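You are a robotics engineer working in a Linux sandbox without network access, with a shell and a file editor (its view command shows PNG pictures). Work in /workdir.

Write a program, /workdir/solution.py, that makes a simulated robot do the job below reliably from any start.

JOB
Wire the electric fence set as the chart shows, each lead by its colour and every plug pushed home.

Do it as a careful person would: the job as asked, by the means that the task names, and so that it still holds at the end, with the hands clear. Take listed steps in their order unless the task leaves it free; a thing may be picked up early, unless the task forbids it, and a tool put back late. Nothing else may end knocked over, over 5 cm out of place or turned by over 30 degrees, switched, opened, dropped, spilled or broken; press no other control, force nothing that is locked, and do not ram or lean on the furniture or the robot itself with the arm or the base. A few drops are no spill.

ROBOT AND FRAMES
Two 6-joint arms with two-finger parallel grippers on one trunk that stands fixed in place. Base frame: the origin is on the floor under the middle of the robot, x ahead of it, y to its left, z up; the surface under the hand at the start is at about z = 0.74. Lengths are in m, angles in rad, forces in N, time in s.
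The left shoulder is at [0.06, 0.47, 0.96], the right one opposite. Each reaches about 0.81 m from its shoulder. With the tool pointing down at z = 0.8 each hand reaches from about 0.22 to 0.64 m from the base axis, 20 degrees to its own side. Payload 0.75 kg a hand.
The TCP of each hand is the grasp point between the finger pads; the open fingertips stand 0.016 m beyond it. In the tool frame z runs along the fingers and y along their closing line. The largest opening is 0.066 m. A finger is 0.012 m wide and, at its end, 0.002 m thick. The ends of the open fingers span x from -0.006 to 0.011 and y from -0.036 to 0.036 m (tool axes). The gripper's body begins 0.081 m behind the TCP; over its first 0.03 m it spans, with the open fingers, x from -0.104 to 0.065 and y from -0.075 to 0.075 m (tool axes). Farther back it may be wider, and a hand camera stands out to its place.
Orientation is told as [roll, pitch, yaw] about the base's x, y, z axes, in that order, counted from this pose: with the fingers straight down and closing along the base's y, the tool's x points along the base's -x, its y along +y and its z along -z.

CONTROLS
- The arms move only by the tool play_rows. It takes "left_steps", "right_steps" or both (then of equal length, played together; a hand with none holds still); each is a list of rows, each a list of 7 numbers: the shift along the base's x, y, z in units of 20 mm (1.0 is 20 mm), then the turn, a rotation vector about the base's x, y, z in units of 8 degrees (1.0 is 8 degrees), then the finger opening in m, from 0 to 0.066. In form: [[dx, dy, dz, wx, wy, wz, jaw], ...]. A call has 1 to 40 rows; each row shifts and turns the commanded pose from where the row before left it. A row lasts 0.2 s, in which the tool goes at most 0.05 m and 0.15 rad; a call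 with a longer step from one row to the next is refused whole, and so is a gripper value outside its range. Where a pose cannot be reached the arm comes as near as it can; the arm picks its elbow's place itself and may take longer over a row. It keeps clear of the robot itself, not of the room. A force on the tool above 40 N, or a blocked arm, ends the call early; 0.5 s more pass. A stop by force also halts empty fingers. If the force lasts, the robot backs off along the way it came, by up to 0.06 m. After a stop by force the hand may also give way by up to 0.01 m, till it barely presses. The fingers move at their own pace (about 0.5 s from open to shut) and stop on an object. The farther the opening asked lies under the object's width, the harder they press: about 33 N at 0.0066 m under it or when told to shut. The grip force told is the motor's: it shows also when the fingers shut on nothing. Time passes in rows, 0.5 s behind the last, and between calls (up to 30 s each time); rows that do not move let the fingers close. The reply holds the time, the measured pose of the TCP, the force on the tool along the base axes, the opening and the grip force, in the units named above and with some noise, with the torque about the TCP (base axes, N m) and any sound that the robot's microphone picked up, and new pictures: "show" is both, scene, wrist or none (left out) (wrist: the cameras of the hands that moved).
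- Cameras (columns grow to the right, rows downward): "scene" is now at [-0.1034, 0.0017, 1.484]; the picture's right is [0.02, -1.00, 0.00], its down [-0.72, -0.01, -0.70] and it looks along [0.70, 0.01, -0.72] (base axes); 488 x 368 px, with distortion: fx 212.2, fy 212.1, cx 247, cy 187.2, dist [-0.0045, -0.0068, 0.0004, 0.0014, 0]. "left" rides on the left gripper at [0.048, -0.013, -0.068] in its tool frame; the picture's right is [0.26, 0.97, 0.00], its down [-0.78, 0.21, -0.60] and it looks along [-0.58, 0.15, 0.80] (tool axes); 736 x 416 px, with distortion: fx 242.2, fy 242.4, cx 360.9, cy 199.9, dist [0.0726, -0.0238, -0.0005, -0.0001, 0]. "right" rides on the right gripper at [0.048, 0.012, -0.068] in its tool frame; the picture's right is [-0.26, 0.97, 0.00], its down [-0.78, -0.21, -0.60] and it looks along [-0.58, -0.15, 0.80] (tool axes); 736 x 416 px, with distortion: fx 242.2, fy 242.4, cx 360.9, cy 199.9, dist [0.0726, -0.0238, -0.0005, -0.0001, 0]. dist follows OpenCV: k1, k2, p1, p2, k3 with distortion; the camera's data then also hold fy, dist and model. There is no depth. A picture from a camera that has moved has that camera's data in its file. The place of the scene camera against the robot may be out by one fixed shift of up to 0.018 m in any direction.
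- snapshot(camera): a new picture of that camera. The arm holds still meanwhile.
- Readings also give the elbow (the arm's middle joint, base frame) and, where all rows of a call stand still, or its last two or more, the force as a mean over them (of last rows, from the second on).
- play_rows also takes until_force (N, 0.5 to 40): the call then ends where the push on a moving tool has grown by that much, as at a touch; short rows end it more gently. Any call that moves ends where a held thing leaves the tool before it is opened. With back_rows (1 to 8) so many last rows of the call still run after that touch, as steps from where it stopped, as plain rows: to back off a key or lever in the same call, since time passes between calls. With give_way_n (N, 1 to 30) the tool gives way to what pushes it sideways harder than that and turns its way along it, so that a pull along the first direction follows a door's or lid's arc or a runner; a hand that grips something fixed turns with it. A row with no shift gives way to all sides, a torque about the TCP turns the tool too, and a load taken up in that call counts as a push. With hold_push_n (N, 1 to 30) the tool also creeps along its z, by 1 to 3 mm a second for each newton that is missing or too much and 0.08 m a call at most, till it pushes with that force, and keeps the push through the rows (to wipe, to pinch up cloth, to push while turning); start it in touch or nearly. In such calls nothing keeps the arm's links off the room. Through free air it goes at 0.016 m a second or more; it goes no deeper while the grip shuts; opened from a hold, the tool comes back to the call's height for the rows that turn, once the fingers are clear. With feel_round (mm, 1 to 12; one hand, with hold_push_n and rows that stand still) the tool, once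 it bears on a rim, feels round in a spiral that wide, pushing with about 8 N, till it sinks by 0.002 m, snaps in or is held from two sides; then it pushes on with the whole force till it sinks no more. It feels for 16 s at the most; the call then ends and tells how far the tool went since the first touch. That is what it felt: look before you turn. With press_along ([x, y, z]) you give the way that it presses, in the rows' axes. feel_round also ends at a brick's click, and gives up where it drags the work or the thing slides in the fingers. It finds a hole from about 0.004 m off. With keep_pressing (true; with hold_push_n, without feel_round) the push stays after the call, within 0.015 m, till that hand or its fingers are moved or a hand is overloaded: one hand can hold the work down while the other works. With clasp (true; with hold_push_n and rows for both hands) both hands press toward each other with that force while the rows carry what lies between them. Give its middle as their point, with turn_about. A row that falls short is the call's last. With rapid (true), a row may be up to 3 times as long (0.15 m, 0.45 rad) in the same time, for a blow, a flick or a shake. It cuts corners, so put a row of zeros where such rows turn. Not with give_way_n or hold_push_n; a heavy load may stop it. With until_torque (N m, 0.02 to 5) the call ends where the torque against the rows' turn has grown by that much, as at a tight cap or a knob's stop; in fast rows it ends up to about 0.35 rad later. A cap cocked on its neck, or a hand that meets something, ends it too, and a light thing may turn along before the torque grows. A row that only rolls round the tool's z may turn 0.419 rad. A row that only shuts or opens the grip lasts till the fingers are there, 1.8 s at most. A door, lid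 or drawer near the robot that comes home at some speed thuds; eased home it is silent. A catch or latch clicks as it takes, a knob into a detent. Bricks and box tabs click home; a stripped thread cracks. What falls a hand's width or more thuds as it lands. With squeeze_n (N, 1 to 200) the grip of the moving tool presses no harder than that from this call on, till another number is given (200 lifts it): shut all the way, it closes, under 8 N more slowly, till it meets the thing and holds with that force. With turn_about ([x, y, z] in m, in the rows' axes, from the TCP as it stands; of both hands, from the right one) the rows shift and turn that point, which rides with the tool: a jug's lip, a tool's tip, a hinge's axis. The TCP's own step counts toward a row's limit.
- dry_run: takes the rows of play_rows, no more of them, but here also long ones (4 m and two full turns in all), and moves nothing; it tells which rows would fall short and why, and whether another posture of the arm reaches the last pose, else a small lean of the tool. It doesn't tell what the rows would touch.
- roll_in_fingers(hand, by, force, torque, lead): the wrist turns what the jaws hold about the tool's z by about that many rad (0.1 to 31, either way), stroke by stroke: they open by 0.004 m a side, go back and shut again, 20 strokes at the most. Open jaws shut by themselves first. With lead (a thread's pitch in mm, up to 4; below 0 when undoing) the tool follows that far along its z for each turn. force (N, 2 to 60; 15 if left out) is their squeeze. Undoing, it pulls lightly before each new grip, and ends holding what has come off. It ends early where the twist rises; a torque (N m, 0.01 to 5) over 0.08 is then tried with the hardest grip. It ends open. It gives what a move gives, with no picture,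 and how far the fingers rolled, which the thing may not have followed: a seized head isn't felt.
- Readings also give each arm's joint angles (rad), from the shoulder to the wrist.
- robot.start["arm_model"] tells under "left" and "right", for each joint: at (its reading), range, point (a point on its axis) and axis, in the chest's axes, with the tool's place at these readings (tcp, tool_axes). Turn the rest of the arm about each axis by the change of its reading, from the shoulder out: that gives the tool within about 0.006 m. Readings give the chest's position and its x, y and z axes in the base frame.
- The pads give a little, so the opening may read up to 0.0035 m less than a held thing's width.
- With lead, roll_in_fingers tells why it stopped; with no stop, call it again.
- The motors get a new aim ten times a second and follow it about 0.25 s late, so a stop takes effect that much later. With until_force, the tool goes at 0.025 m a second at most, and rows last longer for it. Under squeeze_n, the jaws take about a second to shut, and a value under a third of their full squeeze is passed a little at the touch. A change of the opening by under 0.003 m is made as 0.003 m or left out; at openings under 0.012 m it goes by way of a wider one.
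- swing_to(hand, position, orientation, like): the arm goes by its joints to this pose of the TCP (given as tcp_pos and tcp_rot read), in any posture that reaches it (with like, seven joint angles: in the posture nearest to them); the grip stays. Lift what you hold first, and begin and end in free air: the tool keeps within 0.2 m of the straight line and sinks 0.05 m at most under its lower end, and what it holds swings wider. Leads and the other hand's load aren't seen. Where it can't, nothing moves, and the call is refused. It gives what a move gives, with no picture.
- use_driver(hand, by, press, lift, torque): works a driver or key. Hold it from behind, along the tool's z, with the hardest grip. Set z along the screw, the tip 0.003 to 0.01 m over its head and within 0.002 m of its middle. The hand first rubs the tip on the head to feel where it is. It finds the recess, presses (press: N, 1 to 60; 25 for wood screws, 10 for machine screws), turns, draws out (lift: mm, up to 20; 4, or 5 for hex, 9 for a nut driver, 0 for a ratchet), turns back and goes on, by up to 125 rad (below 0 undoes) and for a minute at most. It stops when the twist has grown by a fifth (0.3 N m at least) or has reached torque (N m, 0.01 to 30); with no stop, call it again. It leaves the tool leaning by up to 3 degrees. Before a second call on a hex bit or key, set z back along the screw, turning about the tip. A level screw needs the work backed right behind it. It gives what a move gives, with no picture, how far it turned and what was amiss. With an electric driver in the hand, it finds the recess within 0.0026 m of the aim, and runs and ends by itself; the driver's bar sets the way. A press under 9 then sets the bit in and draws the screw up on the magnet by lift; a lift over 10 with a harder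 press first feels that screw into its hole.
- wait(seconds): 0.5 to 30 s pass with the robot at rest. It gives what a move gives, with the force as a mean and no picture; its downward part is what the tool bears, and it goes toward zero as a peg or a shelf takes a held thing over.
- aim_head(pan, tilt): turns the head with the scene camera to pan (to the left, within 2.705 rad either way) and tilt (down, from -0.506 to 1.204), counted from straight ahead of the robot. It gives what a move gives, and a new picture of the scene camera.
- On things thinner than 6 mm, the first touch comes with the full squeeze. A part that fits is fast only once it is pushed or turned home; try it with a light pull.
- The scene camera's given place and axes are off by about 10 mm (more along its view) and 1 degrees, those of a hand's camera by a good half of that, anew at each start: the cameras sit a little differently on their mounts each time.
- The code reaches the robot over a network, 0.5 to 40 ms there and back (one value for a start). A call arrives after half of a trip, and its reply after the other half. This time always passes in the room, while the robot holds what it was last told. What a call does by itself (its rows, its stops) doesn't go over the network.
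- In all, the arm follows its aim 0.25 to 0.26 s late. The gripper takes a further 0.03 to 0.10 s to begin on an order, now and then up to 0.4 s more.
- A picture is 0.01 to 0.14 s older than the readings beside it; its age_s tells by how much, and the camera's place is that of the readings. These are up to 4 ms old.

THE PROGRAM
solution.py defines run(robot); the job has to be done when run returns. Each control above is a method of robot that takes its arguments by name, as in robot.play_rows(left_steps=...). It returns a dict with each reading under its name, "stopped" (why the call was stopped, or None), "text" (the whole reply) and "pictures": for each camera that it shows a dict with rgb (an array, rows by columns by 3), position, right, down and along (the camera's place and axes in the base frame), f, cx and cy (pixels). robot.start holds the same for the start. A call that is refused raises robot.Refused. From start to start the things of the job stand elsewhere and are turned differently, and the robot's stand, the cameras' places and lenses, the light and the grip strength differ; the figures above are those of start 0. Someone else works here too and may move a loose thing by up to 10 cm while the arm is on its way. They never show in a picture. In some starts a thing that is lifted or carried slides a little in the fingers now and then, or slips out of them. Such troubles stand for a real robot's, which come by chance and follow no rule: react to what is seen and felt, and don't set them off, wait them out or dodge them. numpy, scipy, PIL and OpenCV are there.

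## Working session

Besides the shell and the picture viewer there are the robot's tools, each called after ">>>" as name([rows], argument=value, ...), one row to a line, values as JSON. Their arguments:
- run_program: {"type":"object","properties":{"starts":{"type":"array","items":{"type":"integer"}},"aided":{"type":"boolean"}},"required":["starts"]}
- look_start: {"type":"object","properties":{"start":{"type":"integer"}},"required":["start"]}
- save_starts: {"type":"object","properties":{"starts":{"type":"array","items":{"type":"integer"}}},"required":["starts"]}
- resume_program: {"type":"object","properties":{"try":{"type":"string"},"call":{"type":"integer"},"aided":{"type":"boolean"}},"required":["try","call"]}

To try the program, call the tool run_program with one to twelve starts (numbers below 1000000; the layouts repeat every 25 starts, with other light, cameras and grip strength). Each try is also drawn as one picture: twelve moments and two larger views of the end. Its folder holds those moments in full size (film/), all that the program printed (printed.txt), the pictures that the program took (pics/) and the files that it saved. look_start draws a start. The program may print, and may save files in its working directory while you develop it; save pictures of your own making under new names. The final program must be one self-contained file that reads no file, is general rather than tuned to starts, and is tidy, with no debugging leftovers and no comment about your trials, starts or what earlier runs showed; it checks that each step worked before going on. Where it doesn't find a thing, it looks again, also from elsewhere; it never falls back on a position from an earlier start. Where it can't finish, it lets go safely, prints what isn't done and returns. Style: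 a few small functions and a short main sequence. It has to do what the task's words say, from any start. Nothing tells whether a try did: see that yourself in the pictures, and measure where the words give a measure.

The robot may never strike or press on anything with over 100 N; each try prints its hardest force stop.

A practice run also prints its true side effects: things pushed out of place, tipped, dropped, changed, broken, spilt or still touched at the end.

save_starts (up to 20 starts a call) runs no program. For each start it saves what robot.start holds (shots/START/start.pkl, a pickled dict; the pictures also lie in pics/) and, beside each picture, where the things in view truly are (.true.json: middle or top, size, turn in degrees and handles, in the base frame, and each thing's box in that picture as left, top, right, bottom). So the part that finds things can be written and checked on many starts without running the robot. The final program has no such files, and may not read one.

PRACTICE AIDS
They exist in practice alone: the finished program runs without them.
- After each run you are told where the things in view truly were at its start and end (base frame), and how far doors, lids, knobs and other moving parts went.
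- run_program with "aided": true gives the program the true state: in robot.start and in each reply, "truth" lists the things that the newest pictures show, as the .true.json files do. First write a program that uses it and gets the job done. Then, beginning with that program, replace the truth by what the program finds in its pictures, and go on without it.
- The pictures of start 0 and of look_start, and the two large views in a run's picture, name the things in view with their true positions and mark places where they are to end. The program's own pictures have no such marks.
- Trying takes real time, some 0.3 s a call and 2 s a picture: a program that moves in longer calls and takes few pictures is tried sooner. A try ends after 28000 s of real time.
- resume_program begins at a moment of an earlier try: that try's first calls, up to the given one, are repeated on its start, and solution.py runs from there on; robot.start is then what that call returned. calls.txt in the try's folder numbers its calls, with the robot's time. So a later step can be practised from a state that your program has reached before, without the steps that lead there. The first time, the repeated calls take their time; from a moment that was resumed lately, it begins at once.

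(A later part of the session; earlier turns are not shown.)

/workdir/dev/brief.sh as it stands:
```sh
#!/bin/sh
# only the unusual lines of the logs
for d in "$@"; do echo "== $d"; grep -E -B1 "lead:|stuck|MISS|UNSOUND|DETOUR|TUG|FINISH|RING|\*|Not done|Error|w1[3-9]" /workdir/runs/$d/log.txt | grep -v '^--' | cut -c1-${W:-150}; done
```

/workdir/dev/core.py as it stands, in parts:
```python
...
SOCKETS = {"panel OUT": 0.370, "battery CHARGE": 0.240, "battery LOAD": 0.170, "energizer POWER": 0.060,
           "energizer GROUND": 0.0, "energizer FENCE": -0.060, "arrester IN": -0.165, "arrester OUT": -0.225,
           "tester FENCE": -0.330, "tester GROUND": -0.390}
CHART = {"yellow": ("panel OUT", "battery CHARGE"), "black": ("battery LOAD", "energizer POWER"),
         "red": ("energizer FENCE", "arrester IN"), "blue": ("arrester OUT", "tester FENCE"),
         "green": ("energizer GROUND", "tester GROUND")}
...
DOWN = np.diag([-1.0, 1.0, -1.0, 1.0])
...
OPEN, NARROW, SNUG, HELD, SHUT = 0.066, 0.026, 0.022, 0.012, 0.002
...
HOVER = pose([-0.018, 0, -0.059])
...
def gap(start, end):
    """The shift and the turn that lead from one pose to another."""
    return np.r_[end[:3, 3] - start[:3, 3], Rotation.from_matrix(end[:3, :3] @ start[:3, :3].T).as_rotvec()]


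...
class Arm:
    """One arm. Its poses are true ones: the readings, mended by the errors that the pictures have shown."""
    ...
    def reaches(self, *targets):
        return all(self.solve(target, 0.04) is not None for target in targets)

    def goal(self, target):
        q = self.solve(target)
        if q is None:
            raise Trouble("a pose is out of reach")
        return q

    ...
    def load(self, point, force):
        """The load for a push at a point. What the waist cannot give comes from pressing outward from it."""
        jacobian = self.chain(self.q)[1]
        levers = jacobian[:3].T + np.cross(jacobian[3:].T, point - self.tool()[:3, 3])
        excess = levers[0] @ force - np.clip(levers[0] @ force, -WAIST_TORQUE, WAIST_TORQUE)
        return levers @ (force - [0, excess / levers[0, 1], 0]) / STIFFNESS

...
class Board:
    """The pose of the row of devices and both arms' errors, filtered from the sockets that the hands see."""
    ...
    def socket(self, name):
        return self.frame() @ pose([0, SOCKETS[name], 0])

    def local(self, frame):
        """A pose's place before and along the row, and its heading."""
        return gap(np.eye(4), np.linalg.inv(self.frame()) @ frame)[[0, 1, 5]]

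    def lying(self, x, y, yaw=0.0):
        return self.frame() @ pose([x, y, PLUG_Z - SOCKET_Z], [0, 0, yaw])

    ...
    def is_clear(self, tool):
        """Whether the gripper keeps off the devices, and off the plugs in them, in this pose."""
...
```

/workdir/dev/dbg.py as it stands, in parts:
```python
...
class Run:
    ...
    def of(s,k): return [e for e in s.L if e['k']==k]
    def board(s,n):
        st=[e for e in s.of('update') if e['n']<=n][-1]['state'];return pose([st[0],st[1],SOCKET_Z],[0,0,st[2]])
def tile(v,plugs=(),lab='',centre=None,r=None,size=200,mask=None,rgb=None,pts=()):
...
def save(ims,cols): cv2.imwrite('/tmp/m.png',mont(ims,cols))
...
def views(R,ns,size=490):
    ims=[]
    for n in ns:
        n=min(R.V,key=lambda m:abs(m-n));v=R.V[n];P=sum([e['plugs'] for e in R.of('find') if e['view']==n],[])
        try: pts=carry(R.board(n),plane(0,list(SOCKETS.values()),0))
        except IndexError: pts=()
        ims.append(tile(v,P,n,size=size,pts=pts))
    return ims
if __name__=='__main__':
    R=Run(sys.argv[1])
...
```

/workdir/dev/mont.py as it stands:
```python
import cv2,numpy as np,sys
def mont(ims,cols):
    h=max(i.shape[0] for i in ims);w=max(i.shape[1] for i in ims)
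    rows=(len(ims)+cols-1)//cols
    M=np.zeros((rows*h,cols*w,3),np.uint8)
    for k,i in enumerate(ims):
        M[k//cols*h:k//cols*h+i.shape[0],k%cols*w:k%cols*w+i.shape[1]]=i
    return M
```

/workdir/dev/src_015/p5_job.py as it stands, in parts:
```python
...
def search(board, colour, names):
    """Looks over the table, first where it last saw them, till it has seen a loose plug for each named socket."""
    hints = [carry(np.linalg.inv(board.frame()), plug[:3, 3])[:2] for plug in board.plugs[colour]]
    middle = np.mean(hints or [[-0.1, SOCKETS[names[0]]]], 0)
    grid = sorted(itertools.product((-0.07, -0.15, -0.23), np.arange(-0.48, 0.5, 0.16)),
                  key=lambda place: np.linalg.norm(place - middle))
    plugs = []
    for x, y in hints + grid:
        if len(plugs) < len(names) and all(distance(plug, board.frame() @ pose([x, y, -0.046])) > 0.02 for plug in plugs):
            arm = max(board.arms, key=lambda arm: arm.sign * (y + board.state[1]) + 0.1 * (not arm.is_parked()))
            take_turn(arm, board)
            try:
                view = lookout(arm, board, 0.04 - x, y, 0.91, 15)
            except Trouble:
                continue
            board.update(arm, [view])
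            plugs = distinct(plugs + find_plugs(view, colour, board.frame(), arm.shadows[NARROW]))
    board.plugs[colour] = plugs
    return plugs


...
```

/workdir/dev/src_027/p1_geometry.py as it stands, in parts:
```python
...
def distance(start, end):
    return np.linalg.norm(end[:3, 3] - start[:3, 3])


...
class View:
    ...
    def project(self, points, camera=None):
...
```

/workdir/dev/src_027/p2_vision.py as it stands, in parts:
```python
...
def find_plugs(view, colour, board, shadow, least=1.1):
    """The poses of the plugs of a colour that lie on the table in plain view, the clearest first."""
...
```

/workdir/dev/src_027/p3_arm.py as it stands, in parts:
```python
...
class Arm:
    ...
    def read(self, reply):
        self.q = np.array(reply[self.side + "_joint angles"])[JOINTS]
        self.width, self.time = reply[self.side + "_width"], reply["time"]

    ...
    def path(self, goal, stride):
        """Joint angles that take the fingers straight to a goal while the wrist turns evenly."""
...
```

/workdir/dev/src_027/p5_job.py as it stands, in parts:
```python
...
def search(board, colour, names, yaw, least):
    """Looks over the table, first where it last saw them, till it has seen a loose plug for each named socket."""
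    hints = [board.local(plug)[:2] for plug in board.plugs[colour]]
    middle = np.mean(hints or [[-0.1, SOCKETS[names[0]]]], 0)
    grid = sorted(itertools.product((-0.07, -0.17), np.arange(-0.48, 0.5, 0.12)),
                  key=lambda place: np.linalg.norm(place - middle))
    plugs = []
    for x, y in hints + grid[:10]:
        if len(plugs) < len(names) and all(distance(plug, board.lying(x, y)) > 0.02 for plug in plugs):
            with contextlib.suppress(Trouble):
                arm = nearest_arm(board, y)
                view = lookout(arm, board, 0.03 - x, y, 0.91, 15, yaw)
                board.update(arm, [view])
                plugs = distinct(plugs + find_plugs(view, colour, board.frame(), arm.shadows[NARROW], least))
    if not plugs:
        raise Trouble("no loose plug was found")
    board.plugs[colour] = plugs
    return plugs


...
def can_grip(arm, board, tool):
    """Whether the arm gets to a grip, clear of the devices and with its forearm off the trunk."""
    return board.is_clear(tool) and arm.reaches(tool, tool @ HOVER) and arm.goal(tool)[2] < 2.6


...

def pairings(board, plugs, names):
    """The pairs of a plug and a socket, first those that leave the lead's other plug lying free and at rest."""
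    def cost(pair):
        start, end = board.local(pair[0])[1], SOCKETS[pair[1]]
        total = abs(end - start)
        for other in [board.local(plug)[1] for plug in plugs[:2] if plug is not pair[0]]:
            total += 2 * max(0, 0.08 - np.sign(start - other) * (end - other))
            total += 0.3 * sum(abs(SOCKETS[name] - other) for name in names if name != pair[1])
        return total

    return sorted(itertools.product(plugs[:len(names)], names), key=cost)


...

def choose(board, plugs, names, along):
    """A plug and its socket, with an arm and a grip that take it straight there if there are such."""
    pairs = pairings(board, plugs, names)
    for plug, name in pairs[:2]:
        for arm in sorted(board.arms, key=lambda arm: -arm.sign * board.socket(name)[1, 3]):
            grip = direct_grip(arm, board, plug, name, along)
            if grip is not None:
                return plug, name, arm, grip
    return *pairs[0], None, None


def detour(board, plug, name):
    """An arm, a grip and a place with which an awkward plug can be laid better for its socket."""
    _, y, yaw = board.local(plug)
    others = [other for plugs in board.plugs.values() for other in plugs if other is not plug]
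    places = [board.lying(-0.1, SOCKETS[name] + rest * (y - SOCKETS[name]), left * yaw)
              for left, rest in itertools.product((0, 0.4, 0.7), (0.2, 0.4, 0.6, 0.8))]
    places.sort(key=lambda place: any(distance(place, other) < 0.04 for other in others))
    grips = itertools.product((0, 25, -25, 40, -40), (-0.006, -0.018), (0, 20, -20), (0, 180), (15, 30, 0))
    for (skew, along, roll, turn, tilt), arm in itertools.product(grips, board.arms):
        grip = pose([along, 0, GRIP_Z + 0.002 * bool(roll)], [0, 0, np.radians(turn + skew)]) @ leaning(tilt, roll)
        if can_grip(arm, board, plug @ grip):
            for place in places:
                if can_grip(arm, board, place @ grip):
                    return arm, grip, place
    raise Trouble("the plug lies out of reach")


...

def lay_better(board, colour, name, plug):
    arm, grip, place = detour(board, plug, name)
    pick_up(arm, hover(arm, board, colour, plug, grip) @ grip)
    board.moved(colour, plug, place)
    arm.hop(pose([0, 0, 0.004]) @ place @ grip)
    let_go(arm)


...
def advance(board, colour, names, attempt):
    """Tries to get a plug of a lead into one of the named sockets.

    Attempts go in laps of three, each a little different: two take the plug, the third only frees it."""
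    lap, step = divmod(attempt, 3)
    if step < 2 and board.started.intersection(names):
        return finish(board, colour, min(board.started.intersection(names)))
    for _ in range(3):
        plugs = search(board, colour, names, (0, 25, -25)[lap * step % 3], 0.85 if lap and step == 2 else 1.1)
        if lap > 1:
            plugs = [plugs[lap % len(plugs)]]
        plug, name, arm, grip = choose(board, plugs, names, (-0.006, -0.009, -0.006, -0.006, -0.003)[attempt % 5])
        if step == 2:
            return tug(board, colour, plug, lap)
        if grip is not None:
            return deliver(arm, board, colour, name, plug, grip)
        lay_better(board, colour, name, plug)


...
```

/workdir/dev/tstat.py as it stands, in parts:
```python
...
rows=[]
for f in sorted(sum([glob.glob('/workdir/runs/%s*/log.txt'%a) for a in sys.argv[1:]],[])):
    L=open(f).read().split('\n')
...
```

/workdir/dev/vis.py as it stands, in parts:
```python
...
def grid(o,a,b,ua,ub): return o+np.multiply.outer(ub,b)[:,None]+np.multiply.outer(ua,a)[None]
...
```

View /tmp/m.png

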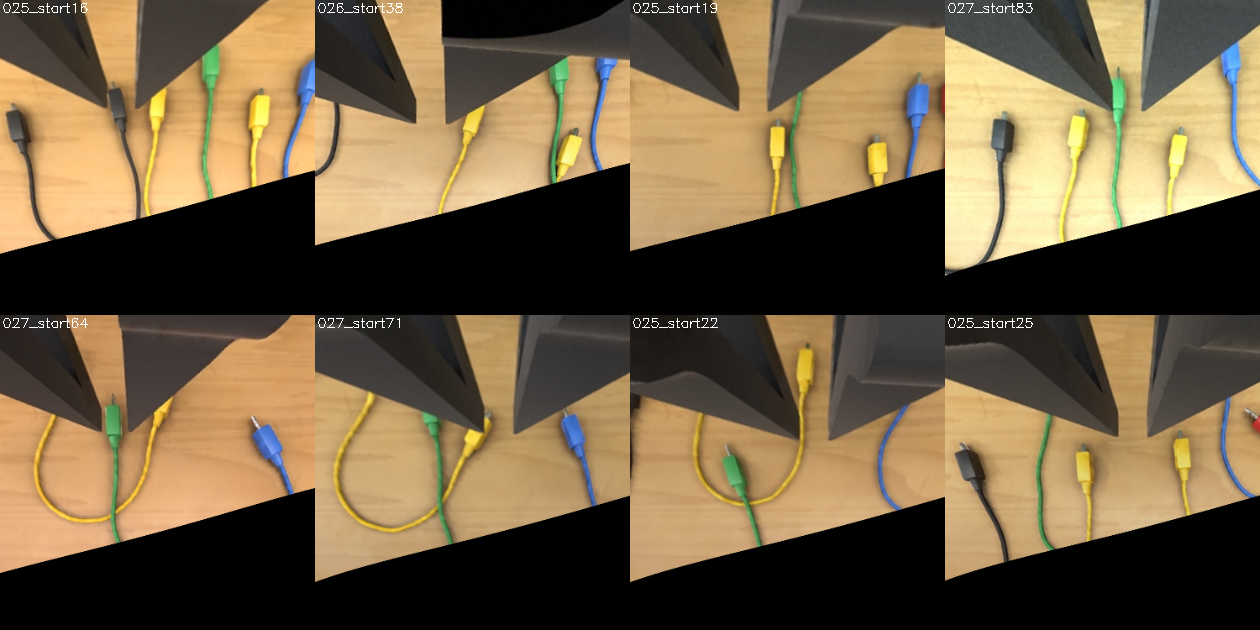

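```bash
cd /workdir; W=125 sh dev/brief.sh 027_start68 027_start93 027_start64 027_start51 027_start60 | sed 's/^[0-9]*|//' | cut -c1-120; python3 dev/tstat.py 025 026 027
```

```text
== 027_start68
175    battery CHARGE [-3.4 -0.4 14.6] 32 r0 touch 2:2.5 2:2.5 [-0.8 -1.0]
184    MISS [0 0] 4:0.9 6:0.8 [0.2 -0.1]
202    stuck bore [-0.6 0.1] 4:1.2 6:2.3 7:3.7 | 6:4.2 8:4.7 0:4.6 [-0.3 0.4] F24
221 yellow (-116 121 -46)
221   DETOUR l grip [-6 0 13] [  0. -15.   0.] to (-100 171 0)
363 black (-126 340 23) (-104 280 -51)
black lead: the plug is not where it was
386 black (-126 340 23) (-105 280 -49)
black lead: the plug is not where it was
408 black (-125 341 23) (-105 280 -48)
408   TUG (-105 280 -48) lap 0
black lead: the fingers did not close on the plug
440 black (-125 340 23) (-105 279 -14)
black lead: the plug is not where it was
479   grasp l (-105 279 -11) t30 w12.6 dz6.0
510    UNSOUND battery LOAD [3.1 2.7 19.4] 29
546   grasp AGAIN w11.9 dz1.0
576    UNSOUND battery LOAD [8.3 -1.5 14.6] 31
661    battery LOAD [-1.1 -0.3 15.9] 30 r0 touch 2:2.2 2:2.1 [0.2 -1.7]
682    stuck bore [-0.5 -0.5] 4:1.5 6:1.5 7:2.4 8:3.1 9:3.8 | 6:5.1 8:7.4 0:6.9 [-0.8 0.5] F19
856    arrester IN [-7.1 0.1 14.3] 31 r0 touch 2:2.4 2:2.3 [-2.4 -2.1]
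867    MISS [0 0] 4:0.5 6:0.9 7:0.4 [-6.8 -2.6]
949    energizer FENCE [-7.2 -0.0 13.8] 31 r0 touch 2:2.1 2:1.7 [0.8 -0.6]
960    MISS [0 0] 4:0.4 6:0.5 [-5.8 -2.9]
985 blue (-67 -135 7) (-74 -41 9)
blue lead: something is in the way of the fingers
1010 blue (-54 -138 4) (-74 -41 9)
blue lead: something is in the way of the fingers
1035 blue (-51 -133 6) (-74 -41 8)
1035   TUG (-51 -133 6) lap 0
1126    arrester OUT [-3.7 -0.1 14.3] 31 r0 touch 2:1.8 2:2.3 [0.1 -0.4]
1135    MISS [0 0] 4:-0.4 6:0.2 [-1.3 -0.1]
1156 blue (-142 -83 64)
1156   DETOUR r grip [-6 0 13] [  0. -15.   0.] to (-100 -281 0)
1218   grasp r (-97 -278 -8) t30 w11.9 dz2.4
1241    UNSOUND tester FENCE [-1.5 -0.1 10.9] 22
1270   grasp AGAIN w11.9 dz0.9
1294    UNSOUND tester FENCE [9.0 -1.5 16.4] 31
1323    *  assed its limit at 40 N 
blue lead: stopped in row 1 (right hand): the force on the tool passed its limit at 40 N (the readings are from after th
1342 blue (-143 -272 -54)
1356   grasp r (-143 -274 -54) t30 w16.0 dz0.5
1410    tester FENCE [-11.2 0.1 12.6] 30 r0 touch 2:4.3 2:3.8 [-3.1 -2.2]
1428    MISS [0 0] 4:1.4 6:1.4 7:1.3 8:1.6 9:1.3 [-5.7 -1.5]
1444    stuck bore [0.0 0.6] 4:1.2 6:6.0 | 6:9.1 8:10.0 10:11.8 12:12.2 14:12.9 0:12.8 [1.7 0.5] F28
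1653    tester GROUND [-3.3 0.2 15.3] 31 r0 touch 2:2.3 2:2.7 [-1.5 -1.5]
1670    stuck bore [-0.0 1.1] 4:0.9 6:1.2 7:1.7 8:4.6 | 6:7.0 8:7.6 0:7.2 [0.7 -0.3] F23
== 027_start93
175    battery CHARGE [-8.0 -0.4 13.3] 32 r0 touch 2:2.6 2:2.6 [-0.6 -1.4]
198    stuck bore [1.2 -0.0] 4:1.2 6:1.5 7:2.2 8:2.8 9:4.3 | 6:5.2 8:6.3 10:6.4 12:6.2 14:7.6 0:7.1 [0.1 -0.4] F29
308 black (-117 342 33) (-79 271 -38)
308   DETOUR l grip [-6 0 15] [ 20. -15.  -3.] to (-100 190 0)
324    *  assed its limit at 40 N 
black lead: stopped in row 4 (left hand): the force on the tool passed its limit at 40 N (the readings are from after th
357   grasp l (-78 260 -44) t30 w11.8 dz2.5
402    UNSOUND battery LOAD [10.5 -1.9 17.6] 31
449   grasp AGAIN w12.2 dz-0.3
black lead: a cord holds the hand back
494 black (-110 286 50) (-120 234 -41)
494   TUG (-120 234 -41) lap 0
533 black (-135 260 -43) (-120 285 30)
533   DETOUR l grip [-6 0 13] [  0. -15.   0.] to (-100 188 -0)
816    arrester IN [-6.8 0.3 13.6] 31 r0 touch 2:1.7 2:2.0 [-0.7 -1.1]
826    MISS [0 0] 4:0.0 6:0.0 [-7.0 -2.2]
939 blue (-60 -134 8) (-74 -41 8)
blue lead: something is in the way of the fingers
965 blue (-56 -143 2) (-74 -41 9)
blue lead: something is in the way of the fingers
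990 blue (-55 -137 6) (-74 -41 8)
990   TUG (-55 -137 6) lap 0
1082    arrester OUT [-5.8 0.3 13.9] 31 r0 touch 2:1.7 2:1.6 [0.4 -0.5]
1094    MISS [0 0] 4:-0.2 6:0.3 [-6.4 -1.7]
1121 blue (-140 -83 62)
1121   DETOUR r grip [-6 0 13] [  0. -15.   0.] to (-100 -281 -0)
1167 blue (-54 -226 -59)
1167   DETOUR r grip [-18 0 15] [ 20. -15.  -3.] to (-100 -309 -0)
1313    tester FENCE [-6.7 0.5 13.4] 32 r0 touch 2:2.5 2:2.7 [-1.3 -2.0]
1322    MISS [0 0] 4:0.2 6:0.1 [-5.3 -1.2]
1333    MISS [0 -3] 4:0.3 6:0.6 [-8.1 -1.2]
1343    MISS [0 3] 4:0.3 6:0.8 [-7.1 -1.5]
1358    stuck bore [0.2 0.9] 4:1.6 6:5.0 | 6:5.2 8:7.4 10:8.0 12:8.8 14:9.4 0:9.5 [0.7 0.2] F28
1564    tester GROUND [-3.0 -0.1 14.3] 29 r0 touch 2:0.2 2:0.3 [-0.2 -1.2]
1573    MISS [0 0] 4:0.2 6:0.0 [-5.6 -0.9]
1590    stuck bore [1.0 -2.4] 4:3.4 6:4.5 | 6:6.7 8:9.1 10:10.0 12:10.3 14:11.1 0:10.9 [0.5 0.2] F33
1595   grasp AGAIN w11.8 dz-0.8
1604    stuck  6:11.1 8:11.7 10:13.0 12:13.2 14:14.1 16:14.1 18:14.9 0:14.6 [1.5 0.2] F38
1609   grasp AGAIN w12.2 dz-0.2
1619    stuck  6:12.0 8:12.2 10:13.3 12:14.0 14:14.6 16:17.2 0:17.1 [0.9 0.0] F34
== 027_start64
622    arrester IN [-8.8 0.4 12.4] 31 r0 touch 2:2.9 2:2.7 [-1.7 -2.4]
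631    MISS [-0 0] 4:0.4 6:0.6 [-0.2 -1.1]
809    tester FENCE [-4.8 -0.1 13.3] 31 r0 touch 2:2.6 2:2.5 [0.9 -2.2]
827    stuck bore [-0.8 2.5] 4:1.5 6:5.0 | 6:5.8 8:6.5 10:7.3 12:7.2 14:7.7 0:7.6 [-0.6 -0.3] F38
832   grasp AGAIN w12.0 dz-1.3
837    *  assed its limit at 40 N 
840    stuck  6:5.9 8:6.6 10:6.8 12:7.3 14:7.2 16:8.1 18:9.1 0:8.8 [0.7 1.2] F38
846   grasp AGAIN w12.0 dz-0.7
858    *  assed its limit at 40 N 
860    *  assed its limit at 40 N 
861    stuck  6:6.9 8:7.5 10:7.2 12:8.5 14:8.3 16:9.0 18:10.8 20:10.7 22:10.9 0:10.2 [-0.5 -0.7] F35
865   grasp AGAIN w12.0 dz-0.4
876    *  assed its limit at 40 N 
877    *  assed its limit at 40 N 
878    *  assed its limit at 40 N 
880    *  assed its limit at 40 N 
881    stuck  6:9.8 8:10.4 10:10.5 12:10.9 14:10.7 16:11.8 18:13.2 20:12.9 22:12.9 24:13.9 26:14.4 0:14.3 [1.2 0.5] F36
925   grasp AGAIN w10.5 dz0.1
951    UNSOUND tester FENCE [-12.7 0.9 -6.5] 52
984   grasp AGAIN w12.0 dz0.4
1008    UNSOUND tester FENCE [-19.6 -0.1 3.7] 41
1038   grasp AGAIN w12.0 dz2.3
blue lead: the plug would not go in
1254 green (-190 -271 -138)
1254   DETOUR r grip [-6 0 13] [  0. -15.   0.] to (-100 -366 0)
1327   grasp r (-110 -377 -54) t30 w12.0 dz0.3
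1351    UNSOUND tester GROUND [-12.3 -0.2 8.0] 49
1427    tester GROUND [-1.6 1.1 12.9] 32 r15 touch 2:3.1 2:2.7 [-0.8 -0.8]
1441    stuck bore [-1.2 0.4] 4:1.3 6:1.7 7:4.2 | 6:5.7 8:8.4 0:8.6 [-0.3 0.4] F17
== 027_start51
497    energizer FENCE [-5.1 0.2 14.1] 31 r15 touch 2:2.3 2:2.9 [1.4 -0.7]
508    MISS [0 0] 4:-0.2 6:0.6 [-2.9 -1.7]
545   grasp r (-132 -159 -43) t30 w12.0 dz1.7
564    UNSOUND arrester IN [-2.6 -0.7 16.5] 22
588   grasp AGAIN w12.0 dz0.7
608    UNSOUND arrester IN [-11.9 -0.4 11.4] 44
674    arrester IN [-9.3 0.1 12.4] 31 r0 touch 2:5.2 2:5.3 [-4.2 -3.8]
684    MISS [0 0] 4:-0.0 6:0.7 [0.1 -1.7]
694    MISS [0 -3] 4:0.7 6:0.3 [-8.6 -2.6]
704    MISS [0 3] 4:0.7 6:0.6 [-0.5 -0.5]
718    MISS [3 0] 4:0.9 6:0.8 7:1.1 [-5.7 -2.8]
734    MISS [-3 0] 4:1.3 6:0.8 7:1.5 8:1.6 9:1.7 [-2.2 -3.3]
757   grasp AGAIN w12.0 dz-0.8
red lead: the plug would not go in
784   grasp r (-132 -160 -36) t30 w12.0 dz0.7
801    UNSOUND arrester IN [-13.8 0.9 8.9] 39
863    arrester IN [-0.8 0.3 14.2] 30 r0 touch 2:3.2 2:3.3 [-0.6 -3.0]
871    MISS [-0 0] 4:0.2 6:0.1 [-10.0 -5.6]
884    stuck bore [-0.2 -3.2] 4:4.0 | 6:8.6 8:10.4 0:9.6 [0.3 -0.6] F26
890   grasp AGAIN w12.0 dz-0.2
895    *  assed its limit at 40 N 
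897    *  assed its limit at 40 N 
897    stuck  6:11.4 8:11.8 10:11.8 12:12.7 14:12.4 16:12.7 18:14.4 0:14.3 [-0.3 -0.1] F39
1061    tester FENCE [-4.8 0.2 13.2] 38 r0 touch 2:2.7 2:3.4 [0.3 -0.7]
1071    MISS [0 0] 4:0.1 6:-0.7 [-8.6 -2.8]
1105 green (-85 -313 4) (-50 71 -7)
green lead: something is in the way of the fingers
== 027_start60
292   grasp l (-40 315 -11) t30 w11.9 dz1.2
320    UNSOUND battery LOAD [4.3 -2.2 14.6] 30
677    arrester IN [-7.2 0.3 13.9] 31 r0 touch 2:2.2 2:2.7 [-2.6 -0.9]
687    MISS [-0 0] 4:-0.0 6:-0.5 [-3.1 -1.1]
810   grasp r (-95 -61 54) t30 w11.9 dz-0.6
blue lead: a cord holds the hand back
839 blue (-110 -152 40)
839   DETOUR r grip [-6 0 13] [  0. -15.   0.] to (-100 -259 0)
950    tester FENCE [-9.6 0.4 10.4] 29 r0 touch 2:2.3 2:4.0 2:3.2 [0.2 -3.2]
963    MISS [0 0] 4:0.3 6:1.2 7:0.7 [0.0 -1.3]
1049    energizer GROUND [-6.6 0.3 14.0] 31 r15 touch 2:1.2 2:1.6 [-0.6 -1.3]
1058    MISS [-0 0] 4:-0.1 6:0.3 [-4.1 -2.2]
1167    tester GROUND [-9.2 0.3 13.2] 32 r15 touch 2:1.6 2:1.5 [-0.5 -1.1]
1177    MISS [-0 -0] 4:0.0 6:0.6 [-4.5 1.7]
n 359 cols x y z tilt roll touch by bz miss stuck
battery CHARGE    [-5.17 -0.61 13.12 30.89  0.    1.1   0.06  0.01  0.14  0.14] [0.81 0.61 1.21]
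panel OUT         [-5.92 -0.64 12.66 30.86  2.5   1.71 -0.06  0.65  0.28  0.08] [1.59 0.54 1.2 ]
battery LOAD      [-5.79 -0.59 13.43 31.26 -1.29  1.81  0.18 -0.11  0.09  0.03] [1.12 0.59 0.82]
energizer POWER   [ -7.71  -0.41  12.48  30.67 -13.75   1.54   0.27   0.32   0.     0.06] [1.35 0.79 1.17]
energizer FENCE   [-6.1   0.17 13.74 30.53  5.83  1.31 -0.31 -0.14  0.25  0.19] [0.94 1.01 1.26]
arrester IN       [-6.58  0.3  13.76 31.35  0.41  1.68 -0.16 -0.86  0.38  0.22] [1.03 0.56 1.44]
arrester OUT      [-5.25  0.2  13.63 30.11  0.    1.26 -0.04  0.21  0.08  0.22] [0.89 0.61 1.15]
tester FENCE      [-5.35  0.31 13.82 30.97  1.62  1.44 -0.21  0.48  0.3   0.49] [1.17 0.55 1.41]
tester GROUND     [-5.32  0.31 14.61 31.21  6.62  1.95 -0.21  0.14  0.62  0.5 ] [1.43 0.71 1.22]
energizer GROUND  [-6.39 -0.16 13.67 30.92 -2.08  1.28  0.32  0.42  0.39  0.19] [0.7  0.88 1.49]
bz ~ 1,touch,z [ 0.18 -0.02 -0.07]
-2 0 22 by,bz,miss,stuck [-0.19  0.15  0.23  0.18] [0.78 1.73]
0 1 85 by,bz,miss,stuck [-0.02  0.26  0.15  0.25] [0.68 1.44]
1 2 138 by,bz,miss,stuck [-0.02 -0.06  0.29  0.13] [0.73 1.24]
2 3 85 by,bz,miss,stuck [0.05 0.25 0.28 0.27] [0.76 1.18]
3 5 25 by,bz,miss,stuck [-0.03  0.08  0.28  0.32] [0.68 1.3 ]
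5 20 4 by,bz,miss,stuck [-0.18 -0.23  0.25  0.5 ] [0.99 0.8 ]
tilt 20 29 20 touch,by,bz,miss,stuck [ 1.24 -0.13  0.16  0.05  0.2 ] [0.64 1.06]
tilt 29 33 313 touch,by,bz,miss,stuck [1.48 0.01 0.07 0.23 0.2 ] [0.74 1.31]
tilt 33 45 26 touch,by,bz,miss,stuck [ 2.   -0.18  0.5   0.69  0.35] [0.62 1.57]
x -13 -7 92 touch,by,bz,miss,stuck [1.81 0.09 0.27 0.26 0.12] [0.69 1.28]
x -7 -5 164 touch,by,bz,miss,stuck [ 1.45 -0.02  0.02  0.24  0.17] [0.77 1.2 ]
x -5 -3 76 touch,by,bz,miss,stuck [ 1.33 -0.11  0.23  0.28  0.26] [0.69 1.49]
x -3 4 27 touch,by,bz,miss,stuck [ 1.26 -0.08 -0.24  0.19  0.63] [0.7  1.49]
z 5 12.5 47 touch,by,bz,miss,stuck [1.78 0.14 0.42 0.23 0.11] [0.69 1.28]
z 12.5 13.5 142 touch,by,bz,miss,stuck [1.5  0.06 0.2  0.18 0.13] [0.73 1.24]
z 13.5 14.5 110 touch,by,bz,miss,stuck [ 1.59 -0.05 -0.26  0.36  0.25] [0.72 1.29]
z 14.5 18 60 touch,by,bz,miss,stuck [ 1.14 -0.25  0.35  0.23  0.42] [0.72 1.42]
```

```bash
cd /workdir; cat > dev/thover.py <<'E'
from dbg import *
import re,core
from multiprocessing import Pool
def job(d):
    L=open(d+'/log.txt').read().split('\n');out=[]
    if not any('not where' in l for l in L): return out
    R=Run(d.split('/')[-1]);F=R.of('find');done=0
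    for i,l in enumerate(L):
        if 'not where' in l and done<4:
            j=i
            while '|' not in L[j]: j-=1
            n=int(L[j].split('|')[0]);col=l.split()[0]
            # the hover view = first find after n that is not preceded by an update
            U={u['n'] for u in R.of('update')}
            c=[f for f in F if f['view']>n and f['colour']==col]
            hv=[]
            for f in c:
                if f['view'] in U: break
                hv.append(f)
            if not hv: continue
            f=hv[-1];v=R.V[f['view']];done+=1
            prev=[p for g in F if g['colour']==col and n-12<g['view']<f['view'] for p in g['plugs']]
            tip=v.camera[:3,3];exp=min(prev,key=lambda p:np.linalg.norm(p[:2,3]-tip[:2]+[.03,0]))
            sh=R.sv[v.side]['shadows'][NARROW];res=None
            for least in (1.1,.95,.8,.6):
                P=find_plugs(v,col,f['board'],sh,least);P=[p for p in P if distance(p,exp)<.04]
                if P: res=(least,round(distance(P[0],exp)*1e3),round(np.degrees(gap(P[0],exp)[5])));break
            t=tile(v,[exp]+P[:1],'%s %d'%(d[-11:].replace('start',''),v.n),v.project(exp[:3,3]),70,size=156)
            out.append((d[-11:],v.n,col,res,t))
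    return out
if __name__=='__main__':
    ds=sorted(sum([glob.glob('/workdir/runs/%s_*'%a) for a in sys.argv[1:]],[]))
    O=sum(Pool(4).map(job,ds),[])
    for o in O: print(*o[:4])
    save([o[4] for o in O][:32],8)
E
cd dev; nproc; python3 thover.py 025 026 027
```

```text
2
025_start15 351 red (1.1, 1, 1)
025_start15 357 red (1.1, 0, 2)
025_start21 274 black (1.1, 1, -3)
025_start21 280 black (1.1, 1, -2)
025_start28 629 green (0.8, 6, 12)
025_start28 637 green (0.8, 6, 12)
026_start35 491 blue (0.8, 14, 6)
026_start35 497 blue (0.8, 15, 8)
026_start43 296 black (1.1, 6, 6)
026_start43 302 black (1.1, 6, 6)
026_start43 323 black (1.1, 6, 5)
026_start43 331 black (1.1, 6, 6)
026_start46 240 black (1.1, 1, 0)
027_start68 224 black None
027_start68 230 black None
027_start68 261 black (1.1, 1, 0)
027_start71 607 green None
```

View /tmp/m.png

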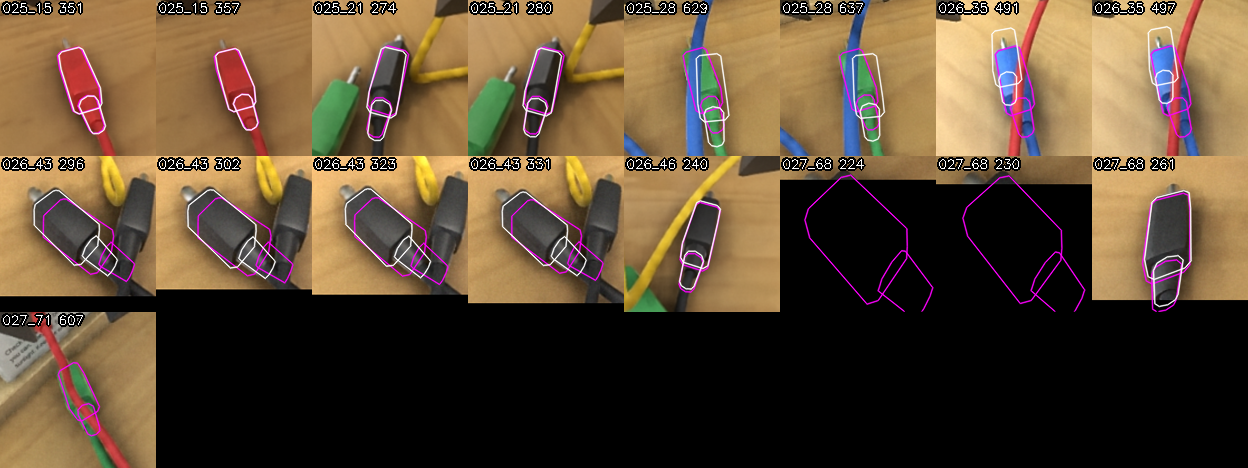

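```bash
cd /workdir/dev; python3 - <<'E'
from dbg import *
R=Run('027_start68');ns=[n for n in sorted(R.V) if 214<n<275];print(ns)
for f in R.of('find'):
    if f['view'] in ns: print(f['view'],[ (gap(np.eye(4),np.linalg.inv(f['board'])@p)[[0,1,5]]*[1e3,1e3,57.3]).round() for p in f['plugs']])
save(views(R,ns[:12],315),4)
E
```

```text
[221, 224, 227, 230, 233, 235, 252, 254, 257, 259, 261, 264, 267]
221 [array([-126.,  340.,   23.]), array([-104.,  280.,  -51.])]
224 []
227 [array([-126.,  340.,   23.]), array([-105.,  280.,  -49.])]
230 []
233 [array([-125.,  341.,   23.]), array([-105.,  280.,  -48.])]
252 [array([-125.,  340.,   23.])]
254 [array([-125.,  340.,   23.]), array([-105.,  279.,  -14.])]
257 [array([-124.,  341.,   23.]), array([-105.,  278.,   -4.])]
259 [array([-124.,  341.,   23.]), array([-104.,  280.,  -18.])]
261 [array([-124.,  340.,   23.])]
264 [array([-125.,  340.,   23.]), array([-105.,  278.,   -9.])]
267 [array([-124.,  341.,   24.]), array([-105.,  279.,  -11.])]
```

View /tmp/m.png

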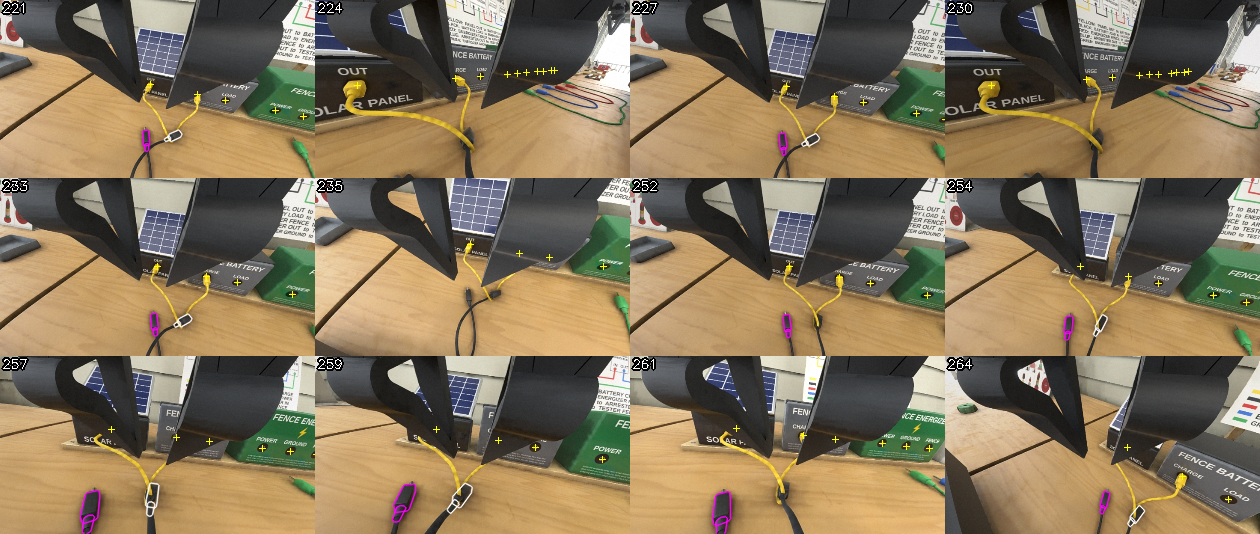

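```bash
cd /workdir/dev; cat ed.py; python3 - <<'E'
import re
p='/workdir/dev/src/p5_job.py';s=open(p).read()
def sub(a,b):
    global s
    assert s.count(a)==1,(a,s.count(a));s=s.replace(a,b)
sub("    for x, y in hints + grid[:10]:\n","    for x, y in hints + grid:\n")
sub("""    board.plugs[colour] = plugs
    return plugs
""","""    unseen = sorted(board.plugs[colour], key=lambda old: -min(distance(old, plug) for plug in plugs))
    board.plugs[colour] = (plugs + unseen)[:max(len(plugs), len(names))]
    return plugs
""")
sub('''    """Whether the arm gets to a grip, clear of the devices and with its forearm off the trunk."""
    return board.is_clear(tool) and arm.reaches(tool, tool @ HOVER) and arm.goal(tool)[2] < 2.6
''','''    """Whether the arm gets to a grip, clear of the devices, with its forearm off the trunk and roll to spare."""
    if not (board.is_clear(tool) and arm.reaches(tool, tool @ HOVER)):
        return False
    _, _, elbow, _, _, roll = arm.goal(tool)
    return elbow < 2.6 and abs(roll) < 2.75
''')
sub('''def pairings(board, plugs, names):
    """The pairs of a plug and a socket, first those that leave the lead's other plug lying free and at rest."""
''','''def pairings(board, colour, plugs, names):
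    """The pairs of a plug and a socket, first those that leave the lead's other plug at rest and near its socket."""
''')
sub("""        for other in [board.local(plug)[1] for plug in plugs[:2] if plug is not pair[0]]:
            total += 2 * max(0, 0.08 - np.sign(start - other) * (end - other))
            total += 0.3 * sum(abs(SOCKETS[name] - other) for name in names if name != pair[1])
""","""        for other in [board.local(plug)[1] for plug in board.plugs[colour][:2] if plug is not pair[0]]:
            left = sum(abs(SOCKETS[name] - other) for name in names if name != pair[1])
            total += 2 * max(0, 0.08 - np.sign(start - other) * (end - other)) + 0.3 * left + 3 * max(0, left - 0.4)
""")
sub("def choose(board, plugs, names, along):","def choose(board, colour, plugs, names, along):")
sub("    pairs = pairings(board, plugs, names)\n","    pairs = pairings(board, colour, plugs, names)\n")
sub('''def detour(board, plug, name):
    """An arm, a grip and a place with which an awkward plug can be laid better for its socket."""''','''def detour(board, plug, name, lap):
    """An arm, a grip and a place with which an awkward plug can be laid better; the grip differs from lap to lap."""''')
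sub("    grips = itertools.product((0, 25, -25, 40, -40), (-0.006, -0.018), (0, 20, -20), (0, 180), (15, 30, 0))\n",
"    skews, turns = np.roll((0, 25, -25, 40, -40), -(lap // 2)), np.roll((0, 180), lap)\n    grips = itertools.product(skews, (-0.006, -0.018), (0, 20, -20), turns, (15, 30, 0))\n")
sub("def lay_better(board, colour, name, plug):\n    arm, grip, place = detour(board, plug, name)","def lay_better(board, colour, name, plug, lap):\n    arm, grip, place = detour(board, plug, name, lap)")
sub("        lay_better(board, colour, name, plug)\n","        lay_better(board, colour, name, plug, lap)\n")
sub("        plug, name, arm, grip = choose(board, plugs, names, (-0.006, -0.009, -0.006, -0.006, -0.003)[attempt % 5])\n",
"        along = (-0.006, -0.009, -0.006, -0.006, -0.003)[attempt % 5]\n        plug, name, arm, grip = choose(board, colour, plugs, names, along)\n")
open(p,'w').write(s)
E
sh build.sh; awk 'length>120' core.py; python3 - <<'E'
from dbg import *
import re,time
class Rb: start=pickle.load(open('/workdir/shots/3/start.pkl','rb'))
arms=[Arm(Rb,'left'),Arm(Rb,'right')]
for d in sorted(glob.glob('/workdir/runs/02[3567]_*')):
    T=open(d+'/log.txt').read();m=re.findall(r'survey left \[(\S+) (\S+)',T)[0];b=Board(arms,np.array(m,float)/1000)
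    l=re.findall(r'\| ?\d+ green ((?:\(.*?\) ?)+)',T)[0];P=[b.lying(x/1e3,y/1e3,np.radians(a)) for x,y,a in [map(float,t.split()) for t in re.findall(r'\((.*?)\)',l)]]
    if abs(max(b.local(p)[1] for p in P)-.04)<.06: continue
    b.plugs['green']=P if len(P)>1 else P+[b.lying(-.11,.083)]
    plug,name,arm,grip=choose(b,'green',P,list(CHART['green']),-.006)
    print(d[-11:],l,'->',(b.local(plug)*[1e3,1e3,57.3]).round(),name,arm and arm.side)
b=Board(arms,[.495,.01]);b.wired=set(SOCKETS)-{'tester GROUND'}
for lap in range(5):
    t=time.time();a,g,pl=detour(b,b.lying(-.099,-.05,np.radians(-145)),'tester GROUND',lap);print(lap,a.side,np.degrees(gap(DOWN,g)[3:]).round(),(b.local(pl)*[1e3,1e3,57.3]).round(),'%.1fs'%(time.time()-t))
E
```

```text
def sub(fn,a,b,cnt=1):
    s=open(fn).read();assert s.count(a)>=1,(fn,a);open(fn,'w').write(s.replace(a,b) if cnt==0 else s.replace(a,b,cnt))
def between(fn,a,b,new):
    s=open(fn).read();i=s.index(a);j=s.index(b,i);open(fn,'w').write(s[:i]+new+s[j:])
p1,p2,p3,p4,p5=['/workdir/dev/src/'+n for n in ('p1_geometry.py','p2_vision.py','p3_arm.py','p4_board.py','p5_job.py')]
/023_start8 (-148 -166 -63) (-41 342 -56) -> [-148. -166.  -63.] tester GROUND right
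025_start14 (-85 -269 31) (-100 127 91) -> [ -85. -269.   31.] tester GROUND right
025_start19 (-63 -303 -2) (-102 -53 46) -> [-102.  -53.   46.] energizer GROUND right
025_start21 (-70 -127 55) (-164 239 70) -> [-164.  239.   70.] energizer GROUND left
025_start22 (-40 -120 14) (-168 149 13) -> [-168.  149.   13.] energizer GROUND left
025_start25 (-127 -220 -8) (-75 148 -7) -> [-75. 148.  -7.] energizer GROUND left
026_start39 (-89 -282 27) (-118 156 88) -> [ -89. -282.   27.] tester GROUND None
026_start46 (-27 -129 43) (-172 292 73) -> [-172.  292.   73.] energizer GROUND left
026_start58 (-140 -175 -70) (-61 410 51) -> [-140. -175.  -70.] tester GROUND right
027_start64 (-190 -272 -137) (-169 -123 -118) -> [-190. -272. -137.] tester GROUND None
027_start71 (-46 -166 -7) (-115 335 53) -> [ -46. -166.   -7.] tester GROUND right
027_start83 (-151 -168 -72) -> [-151. -168.  -72.] tester GROUND right
0 right [ 23.  -0. 178.] [-100. -254.    0.] 0.1s
1 right [ 23.  -0. 178.] [-100. -254.    0.] 0.0s
2 right [ -20.   -4. -154.] [-100. -322. -102.] 0.1s
3 right [ -20.   -4. -154.] [-100. -322. -102.] 0.0s
4 right [  0.   0. -25.] [-100. -322.  -58.] 0.0s
```

```bash
cd /workdir; cp -r dev/src dev/src_028; python3 -c "import sys;sys.path.insert(0,'dev');import wrap"; cat solution.py
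```

```text
import sys;sys.path.insert(0,'/workdir/dev')
from wrap import run
```

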